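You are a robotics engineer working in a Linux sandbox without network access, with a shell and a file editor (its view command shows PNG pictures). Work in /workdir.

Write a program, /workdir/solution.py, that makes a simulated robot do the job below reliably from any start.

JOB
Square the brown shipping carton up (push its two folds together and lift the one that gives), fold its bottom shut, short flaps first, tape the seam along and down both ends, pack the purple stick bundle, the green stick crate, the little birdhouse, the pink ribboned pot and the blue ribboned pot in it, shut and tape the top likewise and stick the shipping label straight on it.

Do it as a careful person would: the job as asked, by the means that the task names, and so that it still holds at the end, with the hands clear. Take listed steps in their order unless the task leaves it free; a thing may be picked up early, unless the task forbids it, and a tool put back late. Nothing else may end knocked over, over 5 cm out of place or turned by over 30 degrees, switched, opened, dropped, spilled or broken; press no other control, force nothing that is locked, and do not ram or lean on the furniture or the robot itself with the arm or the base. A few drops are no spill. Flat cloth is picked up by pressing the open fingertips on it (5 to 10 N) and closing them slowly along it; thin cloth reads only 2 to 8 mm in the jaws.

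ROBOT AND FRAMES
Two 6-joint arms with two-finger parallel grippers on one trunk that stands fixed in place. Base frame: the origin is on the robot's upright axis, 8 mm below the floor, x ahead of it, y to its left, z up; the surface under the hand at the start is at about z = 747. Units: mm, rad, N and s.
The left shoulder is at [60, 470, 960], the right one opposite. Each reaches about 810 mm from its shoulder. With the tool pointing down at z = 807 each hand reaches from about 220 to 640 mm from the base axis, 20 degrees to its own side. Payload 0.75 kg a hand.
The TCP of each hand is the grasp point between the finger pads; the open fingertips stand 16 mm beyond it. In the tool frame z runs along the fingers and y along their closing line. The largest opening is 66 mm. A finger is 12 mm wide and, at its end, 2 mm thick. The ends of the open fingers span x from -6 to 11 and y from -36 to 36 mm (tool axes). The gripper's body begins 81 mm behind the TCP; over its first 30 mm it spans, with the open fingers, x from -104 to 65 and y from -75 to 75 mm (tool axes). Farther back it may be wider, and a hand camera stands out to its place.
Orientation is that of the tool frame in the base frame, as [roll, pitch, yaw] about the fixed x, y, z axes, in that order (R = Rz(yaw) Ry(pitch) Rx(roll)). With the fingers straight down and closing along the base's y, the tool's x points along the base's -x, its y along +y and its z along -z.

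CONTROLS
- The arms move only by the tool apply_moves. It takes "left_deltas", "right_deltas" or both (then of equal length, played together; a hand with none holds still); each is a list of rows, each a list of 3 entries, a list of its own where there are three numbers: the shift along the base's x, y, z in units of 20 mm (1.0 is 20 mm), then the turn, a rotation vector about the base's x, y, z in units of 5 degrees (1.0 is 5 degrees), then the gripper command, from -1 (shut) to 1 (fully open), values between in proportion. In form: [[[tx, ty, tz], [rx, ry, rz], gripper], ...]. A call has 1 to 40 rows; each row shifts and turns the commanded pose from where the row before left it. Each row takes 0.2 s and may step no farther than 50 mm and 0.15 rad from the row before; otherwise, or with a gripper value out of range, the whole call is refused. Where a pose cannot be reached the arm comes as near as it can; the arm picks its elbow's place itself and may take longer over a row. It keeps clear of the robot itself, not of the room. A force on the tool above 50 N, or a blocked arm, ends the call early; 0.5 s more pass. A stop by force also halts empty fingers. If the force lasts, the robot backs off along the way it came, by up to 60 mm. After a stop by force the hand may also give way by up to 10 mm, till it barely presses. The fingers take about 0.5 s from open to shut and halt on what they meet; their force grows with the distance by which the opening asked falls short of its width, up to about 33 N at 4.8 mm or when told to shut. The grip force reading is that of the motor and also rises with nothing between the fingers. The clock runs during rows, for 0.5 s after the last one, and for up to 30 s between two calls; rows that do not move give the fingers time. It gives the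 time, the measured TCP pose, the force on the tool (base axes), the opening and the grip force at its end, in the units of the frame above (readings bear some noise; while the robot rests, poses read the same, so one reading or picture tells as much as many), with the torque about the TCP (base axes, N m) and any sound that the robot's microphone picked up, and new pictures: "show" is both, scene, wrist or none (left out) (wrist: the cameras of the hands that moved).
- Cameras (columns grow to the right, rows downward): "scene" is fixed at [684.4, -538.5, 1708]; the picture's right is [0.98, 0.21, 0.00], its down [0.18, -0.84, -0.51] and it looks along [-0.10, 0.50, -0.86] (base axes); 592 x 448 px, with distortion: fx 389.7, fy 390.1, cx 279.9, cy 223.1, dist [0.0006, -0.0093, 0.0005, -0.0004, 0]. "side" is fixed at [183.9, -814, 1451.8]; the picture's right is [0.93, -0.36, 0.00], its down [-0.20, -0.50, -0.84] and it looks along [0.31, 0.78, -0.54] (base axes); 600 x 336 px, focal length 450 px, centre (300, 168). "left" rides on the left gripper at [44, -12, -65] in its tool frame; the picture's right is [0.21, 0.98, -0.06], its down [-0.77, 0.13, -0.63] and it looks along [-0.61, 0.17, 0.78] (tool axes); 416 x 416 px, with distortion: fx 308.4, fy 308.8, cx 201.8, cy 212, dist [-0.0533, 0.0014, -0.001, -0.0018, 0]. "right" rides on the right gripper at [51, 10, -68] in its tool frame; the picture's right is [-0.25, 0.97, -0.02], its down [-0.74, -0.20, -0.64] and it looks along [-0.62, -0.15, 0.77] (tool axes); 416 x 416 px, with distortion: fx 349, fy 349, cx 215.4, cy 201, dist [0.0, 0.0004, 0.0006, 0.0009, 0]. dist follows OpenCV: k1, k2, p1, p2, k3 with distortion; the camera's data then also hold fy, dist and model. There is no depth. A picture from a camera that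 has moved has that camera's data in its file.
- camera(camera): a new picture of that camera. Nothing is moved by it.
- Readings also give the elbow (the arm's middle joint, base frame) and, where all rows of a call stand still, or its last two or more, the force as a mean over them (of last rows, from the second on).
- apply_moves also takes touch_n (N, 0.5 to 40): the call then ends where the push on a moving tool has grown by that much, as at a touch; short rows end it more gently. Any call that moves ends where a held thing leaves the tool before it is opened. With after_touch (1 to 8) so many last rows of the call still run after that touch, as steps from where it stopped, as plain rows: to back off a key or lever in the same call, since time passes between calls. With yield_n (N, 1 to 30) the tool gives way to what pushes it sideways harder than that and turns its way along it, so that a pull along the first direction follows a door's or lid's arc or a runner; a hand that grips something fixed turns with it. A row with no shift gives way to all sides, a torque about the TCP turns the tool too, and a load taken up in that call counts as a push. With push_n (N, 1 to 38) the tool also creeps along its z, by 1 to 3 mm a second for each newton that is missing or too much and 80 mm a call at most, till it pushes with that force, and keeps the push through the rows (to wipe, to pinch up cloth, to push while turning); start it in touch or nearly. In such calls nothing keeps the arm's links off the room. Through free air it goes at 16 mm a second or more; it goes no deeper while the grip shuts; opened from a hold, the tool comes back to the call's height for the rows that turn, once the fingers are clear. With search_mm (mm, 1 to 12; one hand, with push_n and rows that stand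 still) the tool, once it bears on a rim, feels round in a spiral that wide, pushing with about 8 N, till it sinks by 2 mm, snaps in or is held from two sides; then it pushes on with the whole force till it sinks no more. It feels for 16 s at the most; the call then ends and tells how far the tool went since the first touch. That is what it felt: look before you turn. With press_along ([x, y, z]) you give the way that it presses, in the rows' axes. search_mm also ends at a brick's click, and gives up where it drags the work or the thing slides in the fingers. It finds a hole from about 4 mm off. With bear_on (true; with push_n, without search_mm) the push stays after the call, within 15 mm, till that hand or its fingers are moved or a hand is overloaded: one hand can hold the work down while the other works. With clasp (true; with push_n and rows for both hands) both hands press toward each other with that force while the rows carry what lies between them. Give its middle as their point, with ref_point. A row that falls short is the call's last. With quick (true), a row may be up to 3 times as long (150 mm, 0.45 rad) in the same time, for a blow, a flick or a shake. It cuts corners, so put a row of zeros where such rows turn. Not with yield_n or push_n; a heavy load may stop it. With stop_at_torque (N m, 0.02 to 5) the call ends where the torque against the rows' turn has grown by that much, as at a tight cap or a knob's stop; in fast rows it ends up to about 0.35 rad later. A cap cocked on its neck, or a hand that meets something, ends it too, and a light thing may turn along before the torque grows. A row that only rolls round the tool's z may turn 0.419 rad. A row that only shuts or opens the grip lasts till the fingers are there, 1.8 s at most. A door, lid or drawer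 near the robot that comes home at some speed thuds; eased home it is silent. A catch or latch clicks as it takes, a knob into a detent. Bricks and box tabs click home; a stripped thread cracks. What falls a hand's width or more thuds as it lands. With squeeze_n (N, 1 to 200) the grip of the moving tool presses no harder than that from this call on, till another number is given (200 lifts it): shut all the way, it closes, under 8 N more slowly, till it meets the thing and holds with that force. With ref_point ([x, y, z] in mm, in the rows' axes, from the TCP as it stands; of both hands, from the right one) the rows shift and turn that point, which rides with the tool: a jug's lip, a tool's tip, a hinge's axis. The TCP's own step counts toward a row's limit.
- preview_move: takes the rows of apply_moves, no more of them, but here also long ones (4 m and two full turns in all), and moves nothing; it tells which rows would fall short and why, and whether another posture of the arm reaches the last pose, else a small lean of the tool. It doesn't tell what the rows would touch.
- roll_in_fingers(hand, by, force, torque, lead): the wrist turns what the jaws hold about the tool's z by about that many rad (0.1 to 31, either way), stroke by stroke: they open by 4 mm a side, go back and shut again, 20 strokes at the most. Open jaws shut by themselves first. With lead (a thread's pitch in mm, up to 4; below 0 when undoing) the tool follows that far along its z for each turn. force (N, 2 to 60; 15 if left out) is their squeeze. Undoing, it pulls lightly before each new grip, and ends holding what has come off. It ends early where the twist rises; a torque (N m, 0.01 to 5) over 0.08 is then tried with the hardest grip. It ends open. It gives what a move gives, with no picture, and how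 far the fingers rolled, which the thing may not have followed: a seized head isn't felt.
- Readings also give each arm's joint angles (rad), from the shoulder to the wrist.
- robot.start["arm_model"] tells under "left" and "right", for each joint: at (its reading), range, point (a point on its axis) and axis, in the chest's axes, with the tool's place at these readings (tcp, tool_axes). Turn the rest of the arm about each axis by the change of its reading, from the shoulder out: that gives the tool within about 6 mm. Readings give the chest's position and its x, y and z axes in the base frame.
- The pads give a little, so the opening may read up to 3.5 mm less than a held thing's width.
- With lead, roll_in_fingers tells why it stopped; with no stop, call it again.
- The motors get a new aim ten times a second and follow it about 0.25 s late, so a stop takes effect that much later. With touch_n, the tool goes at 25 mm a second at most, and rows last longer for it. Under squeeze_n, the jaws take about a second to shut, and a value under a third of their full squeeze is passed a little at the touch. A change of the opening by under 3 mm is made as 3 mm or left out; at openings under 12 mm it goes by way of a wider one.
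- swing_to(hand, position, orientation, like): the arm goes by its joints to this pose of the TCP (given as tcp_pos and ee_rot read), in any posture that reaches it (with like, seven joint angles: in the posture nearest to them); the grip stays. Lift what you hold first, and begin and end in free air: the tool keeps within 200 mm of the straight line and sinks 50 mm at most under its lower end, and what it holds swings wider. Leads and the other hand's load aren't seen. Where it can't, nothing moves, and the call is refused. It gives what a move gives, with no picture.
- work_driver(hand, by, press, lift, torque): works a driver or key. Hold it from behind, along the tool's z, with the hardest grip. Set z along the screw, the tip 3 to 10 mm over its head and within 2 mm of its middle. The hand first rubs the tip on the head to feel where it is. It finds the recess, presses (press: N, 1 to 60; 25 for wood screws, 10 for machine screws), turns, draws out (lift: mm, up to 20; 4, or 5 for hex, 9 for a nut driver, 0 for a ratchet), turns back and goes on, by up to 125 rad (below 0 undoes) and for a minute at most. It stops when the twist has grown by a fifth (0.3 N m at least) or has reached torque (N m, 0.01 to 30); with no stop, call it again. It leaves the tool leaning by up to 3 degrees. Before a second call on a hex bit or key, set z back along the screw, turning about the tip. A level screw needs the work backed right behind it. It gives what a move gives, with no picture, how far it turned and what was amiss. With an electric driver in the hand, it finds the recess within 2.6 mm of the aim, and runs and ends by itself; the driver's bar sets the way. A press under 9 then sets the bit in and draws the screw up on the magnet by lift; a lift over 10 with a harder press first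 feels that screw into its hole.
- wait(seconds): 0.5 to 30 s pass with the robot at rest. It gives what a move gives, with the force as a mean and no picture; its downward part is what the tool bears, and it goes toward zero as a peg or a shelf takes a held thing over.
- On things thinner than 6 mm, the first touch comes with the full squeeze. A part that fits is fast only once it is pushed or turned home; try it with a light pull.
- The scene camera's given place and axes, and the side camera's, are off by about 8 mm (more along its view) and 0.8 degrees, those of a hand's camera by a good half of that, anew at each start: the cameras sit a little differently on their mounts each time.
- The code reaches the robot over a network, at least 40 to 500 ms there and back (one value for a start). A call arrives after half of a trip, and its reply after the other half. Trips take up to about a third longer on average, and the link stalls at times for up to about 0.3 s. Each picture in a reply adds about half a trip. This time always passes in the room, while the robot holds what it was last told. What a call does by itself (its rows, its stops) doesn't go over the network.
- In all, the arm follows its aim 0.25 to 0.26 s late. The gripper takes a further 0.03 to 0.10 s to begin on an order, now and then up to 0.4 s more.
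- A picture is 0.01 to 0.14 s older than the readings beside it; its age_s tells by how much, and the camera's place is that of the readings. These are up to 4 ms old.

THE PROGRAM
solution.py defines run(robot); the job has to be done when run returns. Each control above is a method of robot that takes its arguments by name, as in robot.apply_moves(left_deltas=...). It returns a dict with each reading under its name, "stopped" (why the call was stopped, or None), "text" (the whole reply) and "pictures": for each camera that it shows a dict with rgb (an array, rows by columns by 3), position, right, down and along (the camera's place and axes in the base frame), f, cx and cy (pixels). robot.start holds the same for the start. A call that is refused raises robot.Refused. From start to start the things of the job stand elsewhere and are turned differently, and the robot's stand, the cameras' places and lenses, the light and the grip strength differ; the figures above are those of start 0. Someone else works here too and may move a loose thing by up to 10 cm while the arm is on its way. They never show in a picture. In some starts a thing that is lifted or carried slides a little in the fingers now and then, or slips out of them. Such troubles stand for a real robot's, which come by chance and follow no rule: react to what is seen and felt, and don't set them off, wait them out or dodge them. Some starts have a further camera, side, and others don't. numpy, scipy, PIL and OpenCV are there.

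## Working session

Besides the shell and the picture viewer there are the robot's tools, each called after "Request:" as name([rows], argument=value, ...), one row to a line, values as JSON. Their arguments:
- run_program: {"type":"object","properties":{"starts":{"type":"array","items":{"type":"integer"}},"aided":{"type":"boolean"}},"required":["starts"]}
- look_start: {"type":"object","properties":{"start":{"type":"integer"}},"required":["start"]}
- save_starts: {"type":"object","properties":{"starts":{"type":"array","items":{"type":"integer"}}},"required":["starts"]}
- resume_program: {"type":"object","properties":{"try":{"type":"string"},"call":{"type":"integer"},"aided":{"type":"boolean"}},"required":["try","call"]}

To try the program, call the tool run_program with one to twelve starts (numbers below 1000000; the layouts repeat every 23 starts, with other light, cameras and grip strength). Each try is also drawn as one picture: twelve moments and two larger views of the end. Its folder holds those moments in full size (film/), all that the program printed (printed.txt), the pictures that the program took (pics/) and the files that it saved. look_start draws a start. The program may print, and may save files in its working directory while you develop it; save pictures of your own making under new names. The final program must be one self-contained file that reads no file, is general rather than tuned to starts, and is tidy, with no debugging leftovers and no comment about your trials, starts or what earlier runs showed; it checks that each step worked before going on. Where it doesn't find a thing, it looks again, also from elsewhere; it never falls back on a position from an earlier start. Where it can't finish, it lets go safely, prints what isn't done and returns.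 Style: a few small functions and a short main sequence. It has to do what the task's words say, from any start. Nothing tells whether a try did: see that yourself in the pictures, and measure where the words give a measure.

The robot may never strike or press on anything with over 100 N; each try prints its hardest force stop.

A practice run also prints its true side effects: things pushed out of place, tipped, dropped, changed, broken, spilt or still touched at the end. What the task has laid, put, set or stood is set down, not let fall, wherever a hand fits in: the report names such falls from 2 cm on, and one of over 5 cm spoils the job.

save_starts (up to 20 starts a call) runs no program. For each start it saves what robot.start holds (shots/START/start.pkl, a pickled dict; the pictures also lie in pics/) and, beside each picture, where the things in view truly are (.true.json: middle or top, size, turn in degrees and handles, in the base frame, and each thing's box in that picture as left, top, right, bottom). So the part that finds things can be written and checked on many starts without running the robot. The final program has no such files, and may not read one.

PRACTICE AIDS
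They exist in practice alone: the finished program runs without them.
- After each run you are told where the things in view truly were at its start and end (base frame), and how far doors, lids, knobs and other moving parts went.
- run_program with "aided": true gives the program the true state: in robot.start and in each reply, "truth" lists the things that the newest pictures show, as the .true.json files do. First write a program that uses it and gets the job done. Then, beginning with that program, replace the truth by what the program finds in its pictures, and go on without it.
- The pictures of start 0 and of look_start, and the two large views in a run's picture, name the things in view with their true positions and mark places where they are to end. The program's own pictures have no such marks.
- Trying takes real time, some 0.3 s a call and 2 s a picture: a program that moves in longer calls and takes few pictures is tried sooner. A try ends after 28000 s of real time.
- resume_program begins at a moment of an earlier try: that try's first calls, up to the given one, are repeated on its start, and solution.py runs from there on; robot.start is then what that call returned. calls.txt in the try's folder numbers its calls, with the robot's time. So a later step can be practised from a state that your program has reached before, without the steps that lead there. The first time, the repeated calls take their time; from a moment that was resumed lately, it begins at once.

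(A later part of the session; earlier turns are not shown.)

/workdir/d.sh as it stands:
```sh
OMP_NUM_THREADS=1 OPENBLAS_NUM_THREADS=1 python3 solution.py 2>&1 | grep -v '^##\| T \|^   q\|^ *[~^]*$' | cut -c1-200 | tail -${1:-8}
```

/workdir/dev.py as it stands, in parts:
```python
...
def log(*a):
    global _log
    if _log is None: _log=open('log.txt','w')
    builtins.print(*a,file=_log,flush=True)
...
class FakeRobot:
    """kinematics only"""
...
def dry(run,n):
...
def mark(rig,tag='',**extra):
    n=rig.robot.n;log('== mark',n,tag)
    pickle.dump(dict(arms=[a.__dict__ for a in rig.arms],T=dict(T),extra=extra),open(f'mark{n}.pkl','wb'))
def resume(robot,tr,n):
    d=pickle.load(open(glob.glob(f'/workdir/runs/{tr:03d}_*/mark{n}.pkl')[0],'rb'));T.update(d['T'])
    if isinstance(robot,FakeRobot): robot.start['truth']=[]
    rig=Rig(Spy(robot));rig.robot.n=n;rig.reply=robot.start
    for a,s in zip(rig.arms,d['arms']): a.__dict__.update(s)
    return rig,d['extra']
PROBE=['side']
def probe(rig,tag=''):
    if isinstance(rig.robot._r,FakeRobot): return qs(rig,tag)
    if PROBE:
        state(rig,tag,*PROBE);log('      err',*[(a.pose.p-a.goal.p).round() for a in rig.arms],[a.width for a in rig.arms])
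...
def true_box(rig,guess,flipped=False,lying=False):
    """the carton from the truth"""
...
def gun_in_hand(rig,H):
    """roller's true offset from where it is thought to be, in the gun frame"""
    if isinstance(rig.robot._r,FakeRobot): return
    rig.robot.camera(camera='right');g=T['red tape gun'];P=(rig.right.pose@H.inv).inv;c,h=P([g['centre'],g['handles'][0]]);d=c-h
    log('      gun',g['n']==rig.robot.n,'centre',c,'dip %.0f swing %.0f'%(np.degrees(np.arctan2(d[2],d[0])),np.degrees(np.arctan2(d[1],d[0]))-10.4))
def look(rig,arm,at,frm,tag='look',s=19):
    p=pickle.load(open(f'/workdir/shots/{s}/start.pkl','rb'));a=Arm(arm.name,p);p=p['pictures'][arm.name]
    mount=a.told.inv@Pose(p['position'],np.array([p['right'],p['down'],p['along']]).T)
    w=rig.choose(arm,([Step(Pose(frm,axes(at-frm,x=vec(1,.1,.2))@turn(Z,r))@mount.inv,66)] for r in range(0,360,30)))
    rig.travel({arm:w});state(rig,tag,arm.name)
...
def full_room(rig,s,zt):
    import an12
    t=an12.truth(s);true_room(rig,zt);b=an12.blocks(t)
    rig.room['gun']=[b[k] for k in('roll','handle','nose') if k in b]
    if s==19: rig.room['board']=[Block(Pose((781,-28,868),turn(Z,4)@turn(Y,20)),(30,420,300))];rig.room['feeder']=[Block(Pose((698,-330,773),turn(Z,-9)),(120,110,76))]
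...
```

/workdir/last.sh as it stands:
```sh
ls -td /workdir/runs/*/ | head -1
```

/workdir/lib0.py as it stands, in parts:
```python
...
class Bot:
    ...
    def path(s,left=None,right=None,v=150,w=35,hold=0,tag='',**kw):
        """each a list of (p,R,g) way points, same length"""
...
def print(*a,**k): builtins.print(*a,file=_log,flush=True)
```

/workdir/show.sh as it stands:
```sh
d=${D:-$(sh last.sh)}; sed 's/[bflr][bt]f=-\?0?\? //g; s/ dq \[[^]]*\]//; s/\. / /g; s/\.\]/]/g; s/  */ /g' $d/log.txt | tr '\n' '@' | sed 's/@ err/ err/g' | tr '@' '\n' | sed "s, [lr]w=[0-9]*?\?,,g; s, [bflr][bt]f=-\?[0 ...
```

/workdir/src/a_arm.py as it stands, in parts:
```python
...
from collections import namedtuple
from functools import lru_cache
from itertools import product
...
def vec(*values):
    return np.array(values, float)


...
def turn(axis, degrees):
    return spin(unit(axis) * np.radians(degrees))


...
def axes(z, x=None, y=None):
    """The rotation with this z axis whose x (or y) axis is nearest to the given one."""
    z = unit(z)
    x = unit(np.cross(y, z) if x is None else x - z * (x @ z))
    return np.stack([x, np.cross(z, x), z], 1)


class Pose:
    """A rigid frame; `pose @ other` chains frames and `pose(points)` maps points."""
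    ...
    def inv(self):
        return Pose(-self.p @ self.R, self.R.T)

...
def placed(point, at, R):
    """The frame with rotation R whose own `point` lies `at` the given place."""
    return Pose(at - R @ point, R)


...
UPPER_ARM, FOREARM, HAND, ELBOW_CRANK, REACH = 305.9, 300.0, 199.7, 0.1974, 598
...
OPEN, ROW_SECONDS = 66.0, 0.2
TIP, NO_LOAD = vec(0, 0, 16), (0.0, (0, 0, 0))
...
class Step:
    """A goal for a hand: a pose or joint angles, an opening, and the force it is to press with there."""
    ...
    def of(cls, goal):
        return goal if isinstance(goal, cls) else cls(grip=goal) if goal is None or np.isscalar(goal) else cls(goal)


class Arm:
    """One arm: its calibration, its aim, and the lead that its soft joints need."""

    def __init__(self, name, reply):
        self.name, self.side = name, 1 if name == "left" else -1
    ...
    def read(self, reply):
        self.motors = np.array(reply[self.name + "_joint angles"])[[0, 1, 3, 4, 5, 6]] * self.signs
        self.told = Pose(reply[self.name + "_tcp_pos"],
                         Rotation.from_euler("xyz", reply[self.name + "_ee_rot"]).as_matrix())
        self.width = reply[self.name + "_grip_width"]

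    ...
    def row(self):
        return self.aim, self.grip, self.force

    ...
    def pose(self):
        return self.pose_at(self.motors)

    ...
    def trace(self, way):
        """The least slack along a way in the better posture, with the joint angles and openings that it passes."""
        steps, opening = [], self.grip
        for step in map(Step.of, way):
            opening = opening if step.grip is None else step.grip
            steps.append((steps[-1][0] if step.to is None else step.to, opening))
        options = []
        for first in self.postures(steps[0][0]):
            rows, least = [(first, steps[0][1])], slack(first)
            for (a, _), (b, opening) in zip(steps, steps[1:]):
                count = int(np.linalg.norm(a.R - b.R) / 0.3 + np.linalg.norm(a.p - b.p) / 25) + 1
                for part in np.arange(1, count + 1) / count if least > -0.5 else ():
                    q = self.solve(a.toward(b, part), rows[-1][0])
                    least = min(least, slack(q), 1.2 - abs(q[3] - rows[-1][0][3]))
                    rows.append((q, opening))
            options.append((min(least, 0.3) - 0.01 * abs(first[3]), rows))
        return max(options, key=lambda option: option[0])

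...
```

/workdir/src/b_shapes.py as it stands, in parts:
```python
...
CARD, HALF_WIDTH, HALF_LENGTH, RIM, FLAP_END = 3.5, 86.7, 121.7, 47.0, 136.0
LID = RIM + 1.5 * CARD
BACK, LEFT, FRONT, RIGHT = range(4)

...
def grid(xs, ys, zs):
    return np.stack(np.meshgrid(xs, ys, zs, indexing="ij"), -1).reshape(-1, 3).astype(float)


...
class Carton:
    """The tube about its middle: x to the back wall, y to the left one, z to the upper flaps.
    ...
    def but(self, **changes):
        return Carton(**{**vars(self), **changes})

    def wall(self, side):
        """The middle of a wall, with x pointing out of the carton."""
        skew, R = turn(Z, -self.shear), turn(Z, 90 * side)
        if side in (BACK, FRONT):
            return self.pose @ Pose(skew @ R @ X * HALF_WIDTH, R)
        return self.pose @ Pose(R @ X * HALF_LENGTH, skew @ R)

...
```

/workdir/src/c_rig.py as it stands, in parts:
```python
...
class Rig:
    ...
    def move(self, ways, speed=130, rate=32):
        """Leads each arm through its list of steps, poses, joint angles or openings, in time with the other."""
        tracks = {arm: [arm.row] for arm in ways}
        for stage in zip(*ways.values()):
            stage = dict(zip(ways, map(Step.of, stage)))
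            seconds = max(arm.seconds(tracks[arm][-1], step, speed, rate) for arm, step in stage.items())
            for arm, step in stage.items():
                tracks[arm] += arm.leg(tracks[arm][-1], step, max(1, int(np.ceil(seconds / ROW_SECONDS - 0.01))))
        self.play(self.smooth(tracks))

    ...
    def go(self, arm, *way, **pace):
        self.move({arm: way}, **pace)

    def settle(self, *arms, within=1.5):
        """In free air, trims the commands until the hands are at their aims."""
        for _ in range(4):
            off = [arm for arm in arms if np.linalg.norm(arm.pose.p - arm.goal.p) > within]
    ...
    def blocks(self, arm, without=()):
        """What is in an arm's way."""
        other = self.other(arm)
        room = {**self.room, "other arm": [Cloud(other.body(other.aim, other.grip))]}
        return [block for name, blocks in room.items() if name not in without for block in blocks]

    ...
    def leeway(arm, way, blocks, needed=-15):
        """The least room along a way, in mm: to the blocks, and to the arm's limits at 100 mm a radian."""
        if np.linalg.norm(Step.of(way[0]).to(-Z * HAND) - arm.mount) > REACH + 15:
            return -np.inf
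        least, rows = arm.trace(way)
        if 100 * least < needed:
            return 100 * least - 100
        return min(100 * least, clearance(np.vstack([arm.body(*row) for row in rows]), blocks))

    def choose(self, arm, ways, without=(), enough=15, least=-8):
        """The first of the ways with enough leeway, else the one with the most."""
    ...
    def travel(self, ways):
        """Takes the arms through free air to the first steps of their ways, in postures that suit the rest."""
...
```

```bash
cd /workdir && cat solution.py; echo ------; cat tmp/fold_test.py; echo -----; cat tmp/tape1.py; echo ----; cat tmp/tape3.py; echo ----; cat tmp/flip1.py; cat runs/063_start19/log.txt | cut -c1-160
```

```text
import sys; sys.path.insert(0,'/workdir')
from dev import *
PROBE[:]=['side','scene']
@halting
def run(robot):
    rig,e=resume(robot,61,317);fresh(rig,339);L,R=rig.arms;zt=735;full_room(rig,19,zt);box=true_box(rig,e['box'].but(upper=(-39,)*4),True)
    goods={k:foot(T[k]) for k in GOODS if 'bird' not in k}
    rig.travel({R:[Pose((330,-330,1050),DOWN)],L:[Pose((330,250,1050),DOWN)]})
    plan=stowage(rig,box,goods,[])
    for k,b in plan.items():
        a=b.arm;kind=GOODS[k];w=rig.choose(a,fetching(kind,goods[k],b.tilt),(k,));rig.travel({a:w});rig.go(a,w[1],speed=60);rig.settle(a);rig.go(a,0,0,0,0);log(a.width);state(rig,'',a.name);thing(k)
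        del rig.room[k];a.cargo=holding(kind,b.tilt).inv(grid((-.5,.5),(-.5,.5),(0,1))*kind.size);rig.go(a,w[1]+Z*80)
        w=stowing(box,kind,b);log(rig.leeway(a,w,box.lining()));rig.travel({a:w});rig.go(a,w[1]);rig.settle(a);rig.go(a,*w[2:5],speed=50);rep(rig,'down',a);state(rig,'',a.name);thing(k);rig.go(a,*w[5:],speed=80);a.cargo=TIP
        state(rig,'',a.name);box=true_box(rig,box,True);thing(k);log('   miss',box.pose.inv(foot(T[k]).p)-b.pose.p)
    mark(rig,box=box)
if __name__=='__main__': dry(run,19)
------
import sys; sys.path.insert(0,'/workdir')
from dev import *
PROBE[:]=['side','scene']
@halting
def run(robot):
    rig,e=resume(robot,46,81);L,R=rig.arms;zt=735;true_room(rig,zt);b=e['b'];rig.room['carton']=b.panels()
    box=Carton(Pose((400,-45,zt+136),turn(Z,38)))
    w={a:pick(rig,a,lambda *p:tucking(b,box,side,*p),(0,15,-15,30,-30),(1,-1)) for a,side in((L,LEFT),(R,RIGHT))};off=w[R][-2:]
    rig.travel(w);rig.move({a:x[1:2] for a,x in w.items()},speed=60);rig.settle(L,R);rig.move({a:x[2:-2] for a,x in w.items()},speed=60);probe(rig,'tucked')
    rig.go(L,*w[L][-2:]);box=true_box(rig,box).but(shear=0)
    mark(rig,box=box,zt=zt,off=off)
    w=forking(box,1);w2=closing_back(box,1);log(L.posture(w+w2))
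    rig.travel({L:w+w2});steps(rig,{L:w[2:]},speed=60)
    rig.go(R,*off);probe(rig,'R off')
    w=pick(rig,R,lambda r:closing_front(box,r),(1,-1));log(w[0].to.R[:,0])
    rig.travel({R:w});[(braced(rig,R,[x],speed=60),probe(rig)) for x in w[1:-2]];mark(rig,box=box,zt=zt)
    [(braced(rig,L,[x],speed=60),probe(rig)) for x in w2];rig.go(R,*w[-2:]);probe(rig,'held');b=true_box(rig,box);mark(rig,box=b,zt=zt)
if __name__=='__main__': dry(run,19)
-----
import sys; sys.path.insert(0,'/workdir')
from dev import *
PROBE[:]=['side','scene']
def aside(box,lift,force):
    return Step(box.pose@placed(vec(6,0,16),vec(57,45,LID+lift),turn(Z,-60)@turn(X,-50)@axes(-Z,y=X)),OPEN,-Z*force)
@halting
def run(robot):
    rig,e=resume(robot,51,181);L,R=rig.arms;zt=735;true_room(rig,zt);box=e['box'];rig.room['carton']=box.panels()
    G=true_gun(rig)
    fetch=lambda H:[Step(G@H+Z*70,50),G@H,0,0,0,0,G@H+Z*200]
    for d,r in product((90,75,60,50),(1,-1)): H=gun_grip(d,r);log(d,r,round(rig.leeway(R,fetch(H))),round(rig.leeway(R,taping(box,H))))
    H=gun_grip(90,1);w=fetch(H);rig.travel({R:w});rig.go(R,w[1],speed=60);rig.settle(R);rig.go(R,*w[2:6]);gun_in_hand(rig,H)
    R.load=(.3,H.inv((10,0,0)));R.contact=H.inv(ROLLER);R.cargo=H.inv(grid((-150,30,150),(-60,60),(-28,28)));rig.go(R,w[-1]);gun_in_hand(rig,H)
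    rig.travel({R:[rolling(box,H,-185,30,-30)]+taping(box,H)});gun_in_hand(rig,H)
    rig.go(R,rolling(box,H,-175,-48,-30),rolling(box,H,-150,-48,-30));rig.settle(R);mark(rig,box=box,zt=zt,G=G,H=H)
    def roll(rows):
        for r in rows: braced(rig,R,[rolling(box,H,*r)],speed=40);probe(rig,r);gun_in_hand(rig,H)
    roll([(-136,-48,-30,(6,0)),(-136,-25,-30,(6,0)),(-136,-2,-30,(6,0)),(-132,9,-30,(4,-4)),(-122,13,-28,(0,-6)),(-100,13,-15,(0,-8)),(-50,13,0,(0,-8)),(20,13,0,(0,-8))])
    mark(rig,box=box,zt=zt,G=G,H=H)
    rig.go(L,Step(L.goal),L.goal+Z*30,aside(box,30,0),aside(box,0,0),aside(box,0,20),speed=60);probe(rig,'aside');mark(rig,box=box,zt=zt,G=G,H=H)
    roll([(70,13,15,(0,-8)),(122,13,35,(0,-6)),(132,9,40,(-4,-4)),(136,-2,42,(-6,0)),(136,-25,42,(-6,0)),(136,-50,42,(-6,0))])
    mark(rig,box=box,zt=zt,G=G,H=H)
if __name__=='__main__': dry(run,19)
----
import sys; sys.path.insert(0,'/workdir')
from dev import *
PROBE[:]=['side']
def aside(box,lift,force):
    return Step(box.pose@placed(vec(6,0,16),vec(57,45,LID+lift),turn(Z,-60)@turn(X,-50)@axes(-Z,y=X)),OPEN,-Z*force)
@halting
def run(robot):
    rig,e=resume(robot,53,202);L,R=rig.arms;zt=735;true_room(rig,zt);box,G,H=e['box'],e['G'],e['H'];rig.room['carton']=box.panels()
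    def roll(rows):
        for r in rows: braced(rig,R,[rolling(box,H,*r)],speed=35);probe(rig,r);log('    roller',box.pose.inv(R.pose(R.contact))-Z*LID)
        gun_in_hand(rig,H);mark(rig,box=box,zt=zt,G=G,H=H)
    roll([(-136,-48,-30,(4.5,0)),(-136,-25,-30,(4.5,2)),(-136,0,-30,(3,2)),(-136,22,-30,(0,2)),(-118,22,-30,(1,1)),(-116,15,-28,(1,-6)),(-90,15,-15,(2,-7)),(-50,15,0,(2,-7)),(15,15,0,(2,-7))])
    rig.go(L,Step(L.goal),L.goal+Z*30,aside(box,30,0),aside(box,0,0),aside(box,0,20),speed=60);probe(rig,'aside');mark(rig,box=box,zt=zt,G=G,H=H)
    roll([(70,15,15,(2,-7)),(116,15,40,(2,-6)),(130,15,48,(2,0)),(147,12,52,(2,0)),(147,-10,55,(0,-2)),(136,-12,55,(-4,-2)),(136,-25,55,(-4,-2)),(136,-35,55,(-4,-2)),(136,-45,55,(-4,-2)),(136,-55,55,(-4,-2))])
    roll([(136,-55,42,(-3,-3)),(170,-55,42)])
    inspect(rig,box,G,H);box=true_box(rig,box);mark(rig,box=box)
if __name__=='__main__': dry(run,19)
----
import sys; sys.path.insert(0,'/workdir')
from dev import *
PROBE[:]=['side','scene']
@halting
def run(robot):
    rig,e=resume(robot,56,270);L,R=rig.arms;zt=735;true_room(rig,zt);box=e['box'];rig.room['carton']=box.panels();R.restart()
    lie=Pose((420,-30,zt+88.5),turn(Z,0)@turn(Y,90));up=Carton(Pose((400,-45,zt+52),turn(Z,38)));b=Carton(lie@Pose(R=turn(Y,180)))
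    w=pick(rig,R,lambda *p:toppling(box,lie,zt,*p),(35,45,28),(1,-1))
    h=pick(rig,L,lambda r,t:[Step(box.pose@placed(TIP,vec(-60,30,LID+z),turn(X,t)@axes(-Z,y=X*r)),30,-Z*f) for z,f in((50,0),(0,0),(0,22),(0,0),(120,0))],(1,-1),(0,-15,-30))
    rig.travel({L:h,R:w});rig.go(L,*h[1:3],speed=60);rig.go(R,w[1]);rig.settle(R)
    braced(rig,R,[Step(w[2],None,box.pose.R@Y*3)],speed=35);braced(rig,R,w[3:8]+[w[2]]);rig.go(L,*h[3:],h[-1].to+Y*150)
    rig.go(R,*w[8:16],speed=70,rate=25);rig.room['carton']=b.panels()
    u=pick(rig,L,lambda *p:upending(b,up.pose,zt,*p),(-15,-30,0,-45),(60,30),(1,-1))
    rig.travel({L:u});rig.go(L,*u[1:7],speed=60);probe(rig,'both');rig.go(R,*w[16:],speed=50);probe(rig,'handed');rig.go(R,R.goal+vec(0,-80,60))
    steps(rig,{L:u[7:15]},speed=70,rate=25);rig.go(L,*u[15:]);up=true_box(rig,up,True);mark(rig,box=up)
    for sides in((LEFT,RIGHT),(BACK,FRONT)):
        w={a:pick(rig,a,lambda *p:spreading(up,s,*p),(25,35) if s%2==0 else (0,15,-15,30,-30),(1,-1)) for a,s in zip(rig.arms,sides)}
        rig.travel(w);rig.move({a:x[1:7] for a,x in w.items()},speed=60);probe(rig,'out');rig.move({a:x[7:] for a,x in w.items()});up=true_box(rig,up,True)
    rig.go(R,R.goal+vec(0,-150,60));rig.go(L,L.goal+vec(0,100,60))
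    for k in('purple stick bundle','green stick crate','pink ribboned pot'):
        c=vec(*T[k]['centre']);look(rig,L,c,c+vec(-20,-110,110) if 'pot' not in k else c+vec(-90,20,130))
    c=vec(*T['little birdhouse']['centre']);look(rig,L,c,c+vec(-30,130,110));mark(rig,box=up)
if __name__=='__main__': dry(run,19)
9.156065225601196
## 325 out [465, 15, 788] -53.0 90  bbf=90? fbf=90? lbf=90 rbf=90 btf=1 ftf=-1? ltf=-77 rtf=-80 bw=91? lw=89 rw=89
      err [ 1. -0.  2.] [-2.  3. -1.] [0.0, 0.0]
   box moved [-1.7  2.4  0.8] res 1.0 yaw 37 [396.3 -39.  787. ] shear -1 [ -1.3 -37.5   1.1 -39.4]
10.365270853042603
## 336 out [462, 11, 788] -55.0 90  bbf=90 fbf=90 lbf=90? rbf=90? btf=-82 ftf=-85 ltf=-38 rtf=-39? bw=91 lw=89 rw=89
      err [-7. -7.  0.] [2. 3. 1.] [0.0, 0.0]
   box moved [-3.9  0.6 -1.7] res 1.0 yaw 35 [392.4 -38.4 787. ] shear -1 [-41.9 -37.4 -40.3 -39.3]
## 341 look [463, 13, 788] -55.0 90  bbf=90? fbf=90? lbf=90? rbf=90? btf=-40 ftf=-42 ltf=-37 rtf=-39 bw=91? lw=89 rw=89
## 349 look [463, 13, 788] -55.0 90  bbf=90? fbf=90 lbf=90? rbf=90? btf=-40 ftf=-42 ltf=-37 rtf=-39 bw=91? lw=89 rw=89?
{'name': 'shipping label', 'centre': [673.0, -326.0, 811.0], 'size': [76.0, 114.0, 0.0], 'yaw': -99.0, 'tilt': 0, 'foot_top_z': [810.0, 811.0], 'n': 349} {'name
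## 357 look [413, -18, 779] -51.0 57  bbf=90? fbf=90 lbf=90? rbf=90 btf=-40? ftf=-48 ltf=-37? rtf=-39 bw=91? lw=89? rw=89
{'name': 'little birdhouse', 'centre': [620.0, -34.0, 766.0], 'size': [50.0, 46.0, 62.0], 'yaw': -118.0, 'tilt': 0, 'foot_top_z': [735.0, 797.0], 'n': 357}
HALT Trouble('the right arm has no room for its work') [16, 12, 127, 106]
```

Request:
resume_program(try="063_start19", call=339, aided=true)

```text
start 19: the program ran to its end; ended at 492 s after 65 calls; force stops 0; side effects: none; picture: runs/064_start19/film.png
truly, at the start (base frame, mm): brown shipping carton middle [426.0, 81.0, 737.0], turned -95.0 degrees; purple stick bundle middle [285.0, 307.0, 747.0], turned -72.0 degrees; brown shipping carton inside top [381.0, 85.0, 824.0], turned -95.0 degrees; green stick crate middle [371.0, 316.0, 751.0], turned -141.0 degrees; little birdhouse middle [620.0, -34.0, 766.0], turned -118.0 degrees; pink ribboned pot middle [599.0, 199.0, 766.0], turned 133.0 degrees; blue ribboned pot middle [535.0, 296.0, 766.0], turned -168.0 degrees; shipping label middle [673.0, -326.0, 811.0], turned -99.0 degrees; brown shipping carton back wall middle [411.0, -88.0, 747.0], turned to 178.0 degrees (shut 90.0, open 0.0); brown shipping carton back bottom flap middle [318.0, -80.0, 747.0], turned to 0.0 degrees (shut 90.0, open 0.0); brown shipping carton back top flap middle [505.0, -96.0, 747.0], turned to 0.0 degrees (shut 90.0, open 0.0); red tape gun middle [426.0, -342.0, 764.0], turned 0.0 degrees; brown shipping carton front bottom flap middle [332.0, 89.0, 737.0], turned to 0.0 degrees (shut 90.0, open 0.0); brown shipping carton front top flap middle [519.0, 74.0, 737.0], turned to 0.0 degrees (shut 90.0, open 0.0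); brown shipping carton left wall middle [428.0, 116.0, 744.0], turned to 2.0 degrees (shut 90.0, open 0.0); brown shipping carton left bottom flap middle [339.0, 124.0, 744.0], turned to 0.0 degrees (shut 90.0, open 0.0)
truly, at the end (base frame, mm): brown shipping carton middle [462.0, 14.0, 788.0], turned -55.0 degrees; purple stick bundle middle [376.0, -1.0, 755.0], turned -145.0 degrees; green stick crate middle [400.0, -64.0, 758.0], turned -71.0 degrees; little birdhouse middle [620.0, -34.0, 766.0], turned -118.0 degrees; blue ribboned pot middle [445.0, -31.0, 772.0], turned -54.0 degrees; shipping label middle [673.0, -326.0, 811.0], turned -99.0 degrees; brown shipping carton front top flap middle [486.0, 31.0, 871.0], turned to -41.8 degrees (shut 90.0, open 0.0); brown shipping carton left top flap middle [306.0, 83.0, 869.0], turned to -37.4 degrees (shut 90.0, open 0.0); brown shipping carton back top flap middle [299.0, -105.0, 871.0], turned to -40.2 degrees (shut 90.0, open 0.0); brown shipping carton right top flap middle [479.0, -159.0, 868.0], turned to -39.3 degrees (shut 90.0, open 0.0); brown shipping carton left wall middle [321.0, 62.0, 788.0], turned to 89.1 degrees (shut 90.0, open 0.0); brown shipping carton back wall middle [322.0, -89.0, 788.0], turned to 90.9 degrees (shut 90.0, open 0.0); brown shipping carton right wall middle [463.0, -137.0, 788.0], turned to 89.1 degrees (shut 90.0, open 0.0); brown shipping carton front bottom flap middle [427.0, -11.0, 737.0], turned to 90.1 degrees (shut 90.0, open 0.0); brown shipping carton left bottom flap middle [347.0, 27.0, 741.0], turned to 89.8 degrees (shut 90.0, open 0.0); brown shipping carton right bottom flap middle [437.0, -102.0, 741.0], turned to 89.8 degrees (shut 90.0, open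 0.0)
truly, parts that move: brown shipping carton back wall turns from 90 (shut) to 0 (open) degrees: 178 at the start, 90.9 to 178 on the way, 90.9 at the end; brown shipping carton back bottom flap turns from 90 (shut) to 0 (open) degrees: 0 at the start, 0 to 90.1 on the way, 90.1 at the end; brown shipping carton back top flap turns from 90 (shut) to 0 (open) degrees: 0 at the start, -82.1 to 1.1 on the way, -40.2 at the end; brown shipping carton front bottom flap turns from 90 (shut) to 0 (open) degrees: 0 at the start, 0 to 90.1 on the way, 90.1 at the end; brown shipping carton front top flap turns from 90 (shut) to 0 (open) degrees: 0 at the start, -84.9 to 0 on the way, -41.8 at the end; brown shipping carton left wall turns from 90 (shut) to 0 (open) degrees: 2 at the start, 2 to 89.1 on the way, 89.1 at the end; brown shipping carton left bottom flap turns from 90 (shut) to 0 (open) degrees: 0 at the start, 0 to 89.9 on the way, 89.8 at the end; brown shipping carton left top flap turns from 90 (shut) to 0 (open) degrees: -0.7 at the start, -77.2 to -0.7 on the way, -37.4 at the end
```

```bash
cd /workdir && sh show.sh
```

```text
 box moved [-5.5 3 -0.9] res 1.0 yaw 35 [392.4 -38.4 787 ] shear -1 [-41.9 -37.4 -40.3 -39.3]
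stowage 6.5 [('l', -15, array([12., 36]), 0), ('l', -30, array([-12., -36]), -105), ('l', 15, array([ 0., 84]), -105), ('l', -42, array([ 48., -36]), -30)]
29.0
## 353 [463, 13, 788] -55.0 90 bbf=90? fbf=90 lbf=90 rbf=90? btf=-40 ftf=-42? ltf=-37 rtf=-39 bw=91
 T purple stick bundle 353 [281.0, 306.0, 747.0] -72.0 0 [735.0, 759.0]
7.474211284554265
 357 down left [383.4 -1.7 762.3] err [1.9 0.4 2.7] w 29.0 F [1.0, -2.7, 9.1]
## 358 [463, 13, 788] -55.0 90 bbf=90 fbf=90 lbf=90 rbf=90 btf=-40? ftf=-42 ltf=-37 rtf=-39? bw=91
 T purple stick bundle 358 [376.0, -2.0, 755.0] -144.0 0 [743.0, 767.0]
## 360 [462, 14, 788] -55.0 90 bbf=90 fbf=90 lbf=90 rbf=90? btf=-40 ftf=-42 ltf=-37 rtf=-39 bw=91
 box moved [-0.6 1.3 0 ] res 1.0 yaw 35 [391.8 -37.1 787 ] shear -1 [-41.8 -37.4 -40.2 -39.3]
 T purple stick bundle 362 [376.0, -1.0, 755.0] -145.0 0 [743.0, 767.0]
 miss [-4 2.6 1.2]
47.2
## 367 [462, 14, 788] -55.0 90 bbf=90? fbf=90 lbf=90 rbf=90? btf=-40 ftf=-42 ltf=-37 rtf=-39 bw=91?
 T green stick crate 367 [370.0, 320.0, 751.0] -143.0 0 [735.0, 767.0]
6.452965365509585
 371 down left [400.4 -74.9 765.5] err [-2.5 -1.5 2.1] w 47.2 F [-9.1, 12.1, 10.0]
## 372 [462, 14, 788] -55.0 90 bbf=90 fbf=90 lbf=90 rbf=90 btf=-40 ftf=-42? ltf=-37? rtf=-39? bw=91
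 T green stick crate 372 [395.0, -67.0, 759.0] -72.0 0 [743.0, 775.0]
## 374 [462, 14, 788] -55.0 90 bbf=90 fbf=90? lbf=90? rbf=90? btf=-40 ftf=-42 ltf=-37 rtf=-39 bw=91
 box moved [0.2 0 0.1] res 1.0 yaw 35 [392 -37.1 787 ] shear -1 [-41.8 -37.4 -40.2 -39.3]
 T green stick crate 376 [400.0, -64.0, 758.0] -71.0 4 [739.0, 777.0]
 miss [ 2.9 9.4 -2.8]
47.9
## 380 [462, 14, 788] -55.0 90 ? bbf=90? fbf=90 lbf=90 rbf=90? btf=-40 ftf=-42 ltf=-37 rtf=-39 bw=91?
 T pink ribboned pot 380 [599.0, 198.0, 766.0] 133.0 0 [735.0, 797.0]
5.052835838517396
 384 down left [342.8 31.7 786.5] err [-0.5 0.4 -0.1] w 47.9 F [-4.0, 5.4, 10.1]
## 385 [462, 14, 788] -55.0 90 bbf=90 fbf=90 lbf=90 rbf=90? btf=-40 ftf=-42 ltf=-37 rtf=-39? bw=91
 T pink ribboned pot 385 [339.0, 36.0, 773.0] -70.0 1 [742.0, 804.0]
## 387 [462, 14, 788] -55.0 90 bbf=90 fbf=90 lbf=90 rbf=90? btf=-40 ftf=-42 ltf=-37 rtf=-39? bw=91
 box moved [-0.2 -0 -0.1] res 1.0 yaw 35 [391.8 -37.1 787 ] shear -1 [-41.8 -37.4 -40.2 -39.3]
 T pink ribboned pot 389 [339.0, 36.0, 773.0] -70.0 0 [743.0, 804.0]
 miss [-0.8 6.2 1.2]
49.2
## 393 [462, 14, 788] -55.0 90 bbf=90? fbf=90? lbf=90 rbf=90? btf=-40 ftf=-42 ltf=-37 rtf=-39 bw=91?
 T blue ribboned pot 393 [530.0, 298.0, 766.0] -169.0 0 [735.0, 796.0]
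1.6141877773515063
 399 down left [454.1 -37.1 783.4] err [2.3 1.5 0.6] w 49.2 F [-10.7, 23.1, 8.1]
## 400 [462, 14, 788] -55.0 90 bbf=90 fbf=90 lbf=90 rbf=90 btf=-40? ftf=-42 ltf=-37? rtf=-39 bw=91
 T blue ribboned pot 400 [450.0, -35.0, 774.0] -55.0 1 [742.0, 805.0]
## 402 [462, 14, 788] -55.0 90 bbf=90? fbf=90? lbf=90 rbf=90? btf=-40 ftf=-42 ltf=-37 rtf=-39 bw=91
 box moved [ 0.2 -0.4 0.1] res 1.0 yaw 35 [392 -37.5 787 ] shear -1 [-41.8 -37.4 -40.2 -39.3]
 T blue ribboned pot 404 [445.0, -31.0, 772.0] -54.0 7 [739.0, 805.0]
 miss [-1.1 10.5 -2.8]
== mark 404 
```

View /workdir/tmp/m.png

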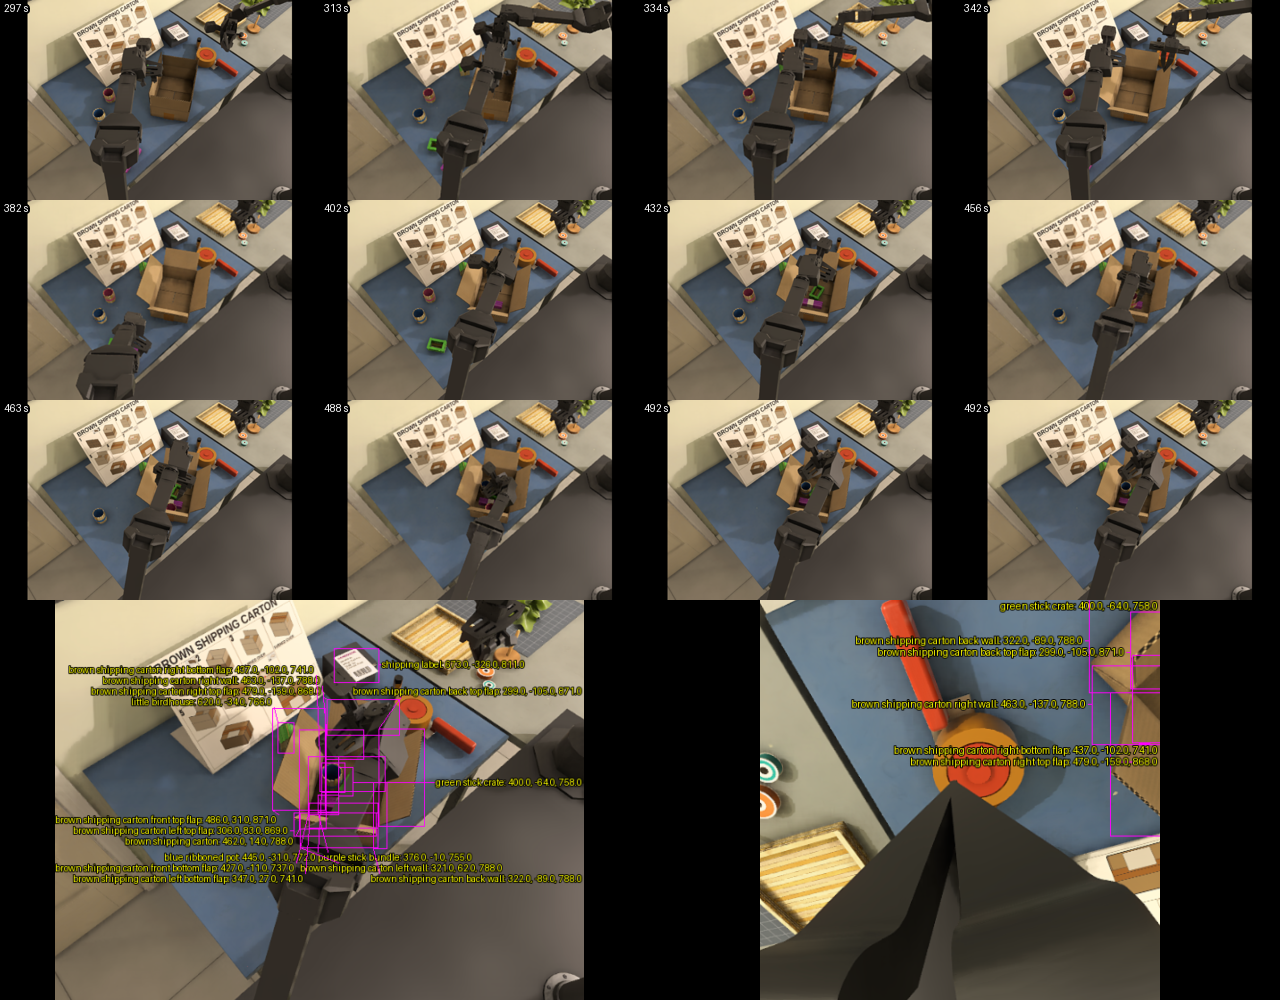

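```bash
cd /workdir && python3 - <<'E'
import re
s=open('src/a_arm.py').read()
s=s.replace('''        return goal if isinstance(goal, cls) else cls(grip=goal) if goal is None or np.isscalar(goal) else cls(goal)
''','''        return goal if isinstance(goal, cls) else cls(grip=goal) if goal is None or np.isscalar(goal) else cls(goal)


def steps_of(way):
    """A way is a list of steps, poses, openings and pauses, or a list of legs that are such lists."""
    return [step for leg in way for step in steps_of(leg)] if isinstance(way, (list, tuple)) else [Step.of(way)]
''')
s=s.replace("for step in map(Step.of, way):","for step in steps_of(way):")
open('src/a_arm.py','w').write(s)
s=open('src/c_rig.py').read()
s=s.replace('''        for stage in zip(*ways.values()):
            stage = dict(zip(ways, map(Step.of, stage)))''','''        for stage in zip(*map(steps_of, ways.values())):
            stage = dict(zip(ways, stage))''')
s=s.replace('''Leads each arm through its list of steps, poses, joint angles or openings, in time with the other.''','''Leads each arm along its way, step by step in time with the other.''')
s=s.replace('''        self.move({arm: way}, **pace)
''','''        self.move({arm: way}, **pace)

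    def both(self, ways, **pace):
        self.move(dict(zip(self.arms, ways)), **pace)
''')
s=s.replace("Step.of(way[0]).to(-Z * HAND)","steps_of(way)[0].to(-Z * HAND)")
open('src/c_rig.py','w').write(s)
E
cat > src/g_fold.py <<'E'


# ---------------------------------------------------------------- folding the flaps

SLANTS, ROLLS = (0, 15, -15, 30, -30), (1, -1)


def on_flap(box, side, roll, angle, opening, lean=0, force=0, slant=0, along=0, reach=73):
    """A step with the outer fingertip on a flap; the hand leans outward, and is slanted along the hinge."""
    flap = box.flap(side, angle)
    R = box.wall(side).R @ turn(Y, lean) @ turn(X, -slant) @ axes(-Z, y=X * roll)
    finger = pad(roll, max(opening, CARD)) + X * roll * np.clip(slant / 6, -6, 6)
    return Step(placed(finger, flap((CARD / 2, along, reach)), R), opening, -flap.R[:, 0] * force)


def shifted(step, shift, opening=None):
    return Step(step.to + shift, step.grip if opening is None else opening)


def astride(box, side, step, opening):
    """The steps that set open jaws over a flap's edge and bring it to a step made for an upright flap."""
    away = box.flap(side, box.upper[side])(Z * 88) - box.flap(side, 0)(Z * 88)
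    return [shifted(step, shift, opening) for shift in (away + Z * 45, away, 0)]


def spreading(box, side, slant, roll):
    """The way of a hand that bends a flap outward from within."""
    def push(angle, force):
        flap = box.flap(side, angle)
        R = box.wall(side).R @ turn(X, -slant) @ axes(-Z, y=X * roll)
        return Step(placed(pad(roll, CARD), flap((-CARD / 2, 0, 66)), R), 0, flap.R[:, 0] * force)

    first, last = push(box.upper[side] + 16, 0), push(-25, 0)
    return [[shifted(first, Z * 60), first, push(0, 1), push(-20, 2), push(-40, 3), push(-60, 3), push(-80, 4)],
            [push(-55, 1), last, shifted(last, Z * 70)]]


def tucking(found, box, side, slant, roll):
    """The way of a hand that pinches a short flap, squares the tube at its place, folds the flap in and leaves."""
    rows = [(0, 0, 0, 0), (15, 0, 0, 0), (17, 30, 0, 2), (28, 34, 3, 3), (45, 34, 10, 4), (65, 26, 20, 5),
            (85, 16, 27, 5), (103, 16, 25, 6), (95, 16, 25, 5), (70, 16, 20, 0)]
    *tuck, ease = [on_flap(box, side, roll, *row, np.interp(row[0], (25, 85), (slant, 0))) for row in rows]
    return [astride(found, side, on_flap(found, side, roll, 0, 0, slant=slant), 45), [0, 0, 0, *tuck],
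            [ease, shifted(on_flap(box, side, roll, 50, 16, 20, 0, slant), Z * 62)]]


def closing_back(box):
    """The way of a hand that holds the left flap down with one finger while its jaws bend the back flap over it,
    and then shuts that flap until its open jaws stand across the seam, a fingertip on each long flap."""
    def fork(angle, opening, reach, force=0):
        grip = placed(TIP, vec(0, 64, reach), turn(X, -50) @ axes(-Z, y=X))
        return Step(box.flap(BACK, angle) @ grip, opening, -Z * force)

    rows = [(15, 20, -20, 0, 50, 62, 12), (5, OPEN, 0, 0, 50, 62, 14), (8, OPEN, 0, 0, 50, 62, 62)]
    rows += [(angle, OPEN, 6, 3 + angle / 12, 50, 62, 66 - angle / 8) for angle in (25, 45, 60, 75, 88)]
    return [[astride(box, BACK, fork(0, 56, 62), 56), fork(0, 56, 5, 5), fork(0, 14, 5, 5), fork(22, 11, 6, 5), fork(44, 11, 9, 5)],
            [on_flap(box, BACK, 1, *row) for row in rows + [(90, OPEN, 0, 24, 50, 62, 54)]]]


def closing_front(box, roll):
    """The way of a hand that pushes the front flap shut, opposite the other hand, bears on it and leaves."""
    def push(angle, force):
        return on_flap(box, FRONT, roll, angle, 0, 35, force, 25, -22, np.interp(angle, (-55, -15), (95, 62)))

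    angles = np.linspace(min(box.upper[FRONT], 0) - 15, 90, 10)
    shut = [push(angle, np.interp(angle, (-40, -5, 15, 90), (0, 1, 4.5, 10))) for angle in angles]
    return [[shifted(shut[0], Z * 50), *shut, push(90, 18)], [push(90, 0), shifted(push(90, 0), Z * 80)]]


def braced(rig, arm, way, **pace):
    """Leads one arm along a way while the other stays where it is and takes up the sideways push."""
    other = rig.other(arm)
    forces = [other.force * Z - step.force * (X + Y) for step in steps_of(way)]
    rig.move({arm: way, other: [Step(other.aim, None, force) for force in forces]}, **pace)


def approach_flaps(rig, sides, make, slants=SLANTS):
    """Brings each hand to the start of a way for its flap; returns the legs of both ways in pairs."""
    ways = {arm: rig.choose(arm, (make(side, *style) for style in product(slants, ROLLS)), ("carton", "other arm"))
            for arm, side in zip(rig.arms, sides)}
    rig.travel(ways)
    return zip(*ways.values())


def fold_shut(rig, found, place):
    """Folds the upper flaps shut with the carton at a place, short ones first; the left hand stays on the seam."""
    left, right = rig.arms
    box = found.but(pose=place, shear=0)
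    enter, tuck, leave = approach_flaps(rig, (LEFT, RIGHT), partial(tucking, found, box))
    rig.both(enter, speed=60);probe(rig,'enter')
    rig.both(tuck, speed=60);probe(rig,'tucked')
    rig.go(left, leave[0])
    box = see_carton(rig, box.but(upper=box.upper * (1, 0, 1, 0) + (0, 55, 0, 95))).but(shear=0)
    fork, shut_back = back = closing_back(box)
    rig.travel({left: back})
    rig.go(left, fork, speed=60);probe(rig,'fork')
    rig.go(right, leave[1])
    shut_front, leave = front = rig.choose(right, (closing_front(box, roll) for roll in ROLLS), ("carton",))
    rig.travel({right: front})
    braced(rig, right, shut_front, speed=60);probe(rig,'front')
    braced(rig, left, shut_back, speed=60)
    rig.go(right, leave)
    return see_carton(rig, box.but(upper=SHUT))
E
cat > src/h_tape.py <<'E'


# ---------------------------------------------------------------- taping

ROLLER = vec(140, -50, 0)
GUN_GRIP = placed(TIP, vec(-37, -17, -8), axes(-Z, X))
# The roller's place along the seam and above the lid, the gun's tilt, and its push along the seam and upward.
TO_FIRST_END = [(-185, 30, -30), (-175, -48, -30), (-150, -48, -30)]
UP_FIRST_END = [(-136, -48, -30, 4.5), (-136, -25, -30, 4.5, 2), (-136, 0, -30, 3, 2), (-136, 22, -30, 0, 2)]
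TO_MIDDLE = [(-118, 22, -30, 1, 1), (-116, 15, -28, 1, -6), (-90, 15, -15, 2, -7), (-50, 15, 0, 2, -7), (15, 15, 0, 2, -7)]
DOWN_LAST_END = [(70, 15, 15, 2, -7), (116, 15, 40, 2, -6), (130, 15, 48, 2), (147, 12, 52, 2), (147, -10, 55, 0, -2),
                 (136, -12, 55, -4, -2), (136, -55, 55, -4, -2), (136, -55, 42, -3, -3), (170, -55, 42), (170, 55, 42)]


def rolling(box, rows):
    """Steps that lead the gun's roller in the plane of the seam; it tapes toward the left wall."""
    def step(along, height, tilt, forward=0, upward=0):
        gun = box.pose @ placed(ROLLER, vec(0, along, LID + height), turn(X, -tilt) @ axes(-X, x=-Z))
        return Step(gun @ GUN_GRIP, None, box.pose.R @ vec(0, forward, upward))

    return [step(*row) for row in rows]


def beside_seam(box, lift, force=0):
    R = turn(Z, -60) @ turn(X, -50) @ axes(-Z, y=X)
    return Step(box.pose @ placed(TIP + X * 6, vec(57, 45, LID + lift), R), OPEN, -Z * force)


def take_gun(rig):
    right = rig.right
    gun = see_gun(rig)
    grip = gun @ GUN_GRIP
    rig.travel({right: [Step(grip + Z * 70, 50), grip, grip + Z * 200]})
    rig.go(right, grip, speed=60)
    rig.settle(right)
    rig.go(right, 0, 0, 0, 0)
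    right.load, right.contact = (0.3, GUN_GRIP.inv(X * 10)), GUN_GRIP.inv(ROLLER)
    right.cargo = GUN_GRIP.inv(grid((-150, 30, 150), (-60, 60), (-28, 28)))
    rig.go(right, grip + Z * 200)
    return grip, rig.room.pop("gun")


def return_gun(rig, grip, blocks):
    right = rig.right
    rig.travel({right: [grip + Z * 200, grip]})
    rig.go(right, grip + Z * 15)
    rig.go(right, grip + -Z, speed=40)
    right.load, right.contact, right.cargo = NO_LOAD, TIP, TIP
    rig.go(right, grip, 50, 50, 50, grip + Z * 90)
    rig.room["gun"] = blocks


def tape_seam(rig, box):
    """Tapes up one end, along the seam that the left hand holds shut, and down the other end."""
    left, right = rig.arms
    rest = take_gun(rig)
    way = [rolling(box, rows) for rows in (TO_FIRST_END, UP_FIRST_END, TO_MIDDLE, DOWN_LAST_END)]
    log('tape leeway',[round(rig.leeway(right,w,[b for k in('table','stand') for b in rig.room[k]])) for w in way])
    rig.travel({right: way})
    rig.go(right, way[0])
    rig.settle(right);gun_in_hand(rig,GUN_GRIP)
    braced(rig, right, way[1], speed=35);probe(rig,'up')
    braced(rig, right, way[2], speed=35);probe(rig,'mid')
    rig.go(left, left.goal, left.goal + Z * 30, beside_seam(box, 30), beside_seam(box, 0), beside_seam(box, 0, 20), speed=60)
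    for s in way[3]: braced(rig, right, [s], speed=35);probe(rig,'down')
    rig.go(left, left.goal, left.goal + Z * 90)
    return_gun(rig, *rest)
E
sed -i 's/^from functools import lru_cache/from functools import lru_cache, partial/' src/a_arm.py
sed -i 's/^BACK, LEFT, FRONT, RIGHT = range(4)/BACK, LEFT, FRONT, RIGHT = range(4)\nSHUT = (90, 90, 90, 90)/' src/b_shapes.py
cat >> dev.py <<'E'
FLIP=[False]
def cheat():
    global see_carton,see_gun
    see_carton=lambda rig,g:true_box(rig,g,FLIP[0]);see_gun=true_gun
E
cat > solution.py <<'E'
import sys; sys.path.insert(0,'/workdir')
from dev import *
PROBE[:]=['side'];cheat();FLIP[0]=True
@halting
def run(robot):
    rig,e=resume(robot,64,404);L,R=rig.arms;zt=735;full_room(rig,19,zt);box=true_box(rig,e['box'],True)
    box=fold_shut(rig,box,Pose((400,-45,zt+52),turn(Z,38)));mark(rig,box=box)
    tape_seam(rig,box);box=true_box(rig,box,True);mark(rig,box=box)
    B=box.pose@Pose(Z*LID)
    look(rig,R,B((0,-110,-20)),B((-50,-240,110)));look(rig,L,B((0,110,-20)),B((30,250,100)))
if __name__=='__main__': dry(run,19)
E
sed -i 's/w=rig.choose(arm,(\[Step(Pose(frm,axes(at-frm,x=vec(1,.1,.2))@turn(Z,r))@mount.inv,66)\] for r in range(0,360,30)))/w=rig.choose(arm,([Step(Pose(frm,axes(at-frm,x=vec(1,.1,.2))@turn(Z,r))@mount.inv,66)] for r in range(0,360,30)),least=12)/' dev.py
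sh d.sh
```

```text
HALT Trouble('the left arm cannot reach [358.  11. 872.]') [16, 7, 101, 74, 42, 252]
```

```bash
cd /workdir && sed -n 101p src/g_fold.py; cat > tmp/t.py <<'E'
import sys; sys.path.insert(0,'/workdir')
from dev import *
rig,e=resume(FakeRobot(19),64,404);L,R=rig.arms;zt=735;full_room(rig,19,zt)
for k in GOODS: rig.room.pop(k)
for h in(136,52):
  box=Carton(Pose((400,-45,zt+h),turn(Z,38)),upper=(-40*(h<100),)*4)
  s,rows=L.trace(closing_back(box));q=np.degrees([r[0] for r in rows]);print(h,s,q.min(0),q.max(0),len(rows))
bl=lambda a:rig.blocks(a,('carton','other arm','gun'))
for h in(136,52):
 print(h)
 for c in((360,-45),(400,-45),(440,-45),(400,0),(400,-90),(440,0),(370,20)):
  for yaw in(25,38,50):
    box=Carton(Pose((*c,zt+h),turn(Z,yaw)),upper=(-40*(h<100),)*4)
    f=lambda a,ws:round(max(rig.leeway(a,w,bl(a),-60) for w in ws))
    print(c,yaw,'tuck',[f(a,[tucking(box,box,s,*p) for p in product(SLANTS,ROLLS)]) for a,s in((L,LEFT),(R,RIGHT))],'back',f(L,[closing_back(box)]),'aside',f(L,[[closing_back(box)[1][-1],beside_seam(box,30),beside_seam(box,0)]]),'front',f(R,[closing_front(box,r) for r in ROLLS]),'tape',[f(R,[rolling(box,r)]) for r in(TO_FIRST_END+UP_FIRST_END+TO_MIDDLE,DOWN_LAST_END)])
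E
cd /tmp/dry && python3 /workdir/tmp/t.py
```

```text
    braced(rig, left, shut_back, speed=60)
136 0.2709590906583479 [-62.    8.2  97.4 -29.2   7.8 -70.2] [-46.9  20.8 108.9  98.8  35.9  32.1] 29
52 -0.23238605880660537 [ -62.    17.8  105.5  -64.7  -37.4 -121.7] [-38.8  32.1 111.7 129.4   5.5  88.8] 31
136
(360, -45) 25 tuck [30, 30] back 3 aside 29 front 30 tape [30, -9]
(360, -45) 38 tuck [30, 30] back 11 aside 29 front 30 tape [29, 29]
(360, -45) 50 tuck [30, 30] back 29 aside 18 front 29 tape [29, 29]
(400, -45) 25 tuck [29, 30] back -36 aside 23 front 30 tape [30, -13]
(400, -45) 38 tuck [26, 30] back 27 aside 22 front 29 tape [29, 29]
(400, -45) 50 tuck [30, 27] back 30 aside 29 front 29 tape [29, 29]
(440, -45) 25 tuck [13, 30] back -29 aside -33 front 30 tape [30, -32]
(440, -45) 38 tuck [-32, 23] back 30 aside 30 front 29 tape [29, 29]
(440, -45) 50 tuck [18, -31] back 30 aside 29 front 29 tape [29, 30]
(400, 0) 25 tuck [30, 30] back 15 aside 29 front 30 tape [30, -32]
(400, 0) 38 tuck [30, 28] back -34 aside -15 front 30 tape [29, 29]
(400, 0) 50 tuck [30, -31] back 30 aside 12 front 29 tape [29, 29]
(400, -90) 25 tuck [-32, 30] back 30 aside -33 front 30 tape [29, 29]
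(400, -90) 38 tuck [-32, 30] back 30 aside 29 front 29 tape [29, 29]
(400, -90) 50 tuck [8, 30] back 29 aside 29 front 29 tape [29, 30]
(440, 0) 25 tuck [30, 28] back -16 aside 9 front 30 tape [30, -32]
(440, 0) 38 tuck [30, -31] back 5 aside 30 front 30 tape [29, 28]
(440, 0) 50 tuck [30, -31] back 30 aside 16 front 29 tape [29, 29]
(370, 20) 25 tuck [30, 30] back -20 aside 29 front 30 tape [30, -32]
(370, 20) 38 tuck [30, 30] back -25 aside 3 front 30 tape [29, 4]
(370, 20) 50 tuck [30, -1] back 30 aside 0 front 29 tape [29, 29]
52
(360, -45) 25 tuck [30, 30] back 28 aside 29 front 30 tape [30, 3]
(360, -45) 38 tuck [30, 30] back -31 aside 16 front 29 tape [29, 3]
(360, -45) 50 tuck [30, 30] back 29 aside -4 front 29 tape [29, 3]
(400, -45) 25 tuck [30, 30] back 28 aside 20 front 30 tape [30, 3]
(400, -45) 38 tuck [30, 30] back -23 aside -18 front 29 tape [29, 3]
(400, -45) 50 tuck [30, 30] back 29 aside -38 front 29 tape [29, 3]
(440, -45) 25 tuck [30, 30] back 21 aside -8 front 30 tape [30, 0]
(440, -45) 38 tuck [26, 29] back -166 aside -9 front 29 tape [29, 3]
(440, -45) 50 tuck [30, 7] back -7 aside 11 front 29 tape [29, 3]
(400, 0) 25 tuck [30, 30] back 28 aside 29 front 30 tape [30, -32]
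(400, 0) 38 tuck [30, 30] back 23 aside 30 front 29 tape [29, 3]
(400, 0) 50 tuck [30, 14] back 30 aside 29 front 29 tape [29, 3]
(400, -90) 25 tuck [17, 30] back -19 aside 4 front 30 tape [30, 3]
(400, -90) 38 tuck [18, 30] back -24 aside 29 front 29 tape [29, 3]
(400, -90) 50 tuck [29, 30] back 29 aside 29 front 29 tape [29, 3]
(440, 0) 25 tuck [30, 30] back 28 aside 14 front 30 tape [30, -32]
(440, 0) 38 tuck [30, 11] back 28 aside 27 front 29 tape [29, 3]
(440, 0) 50 tuck [30, -31] back -15 aside -10 front 29 tape [29, 3]
(370, 20) 25 tuck [30, 30] back 28 aside 29 front 30 tape [30, -32]
(370, 20) 38 tuck [30, 30] back 28 aside 30 front 29 tape [30, 3]
(370, 20) 50 tuck [30, 21] back 26 aside 29 front 29 tape [29, 3]
```

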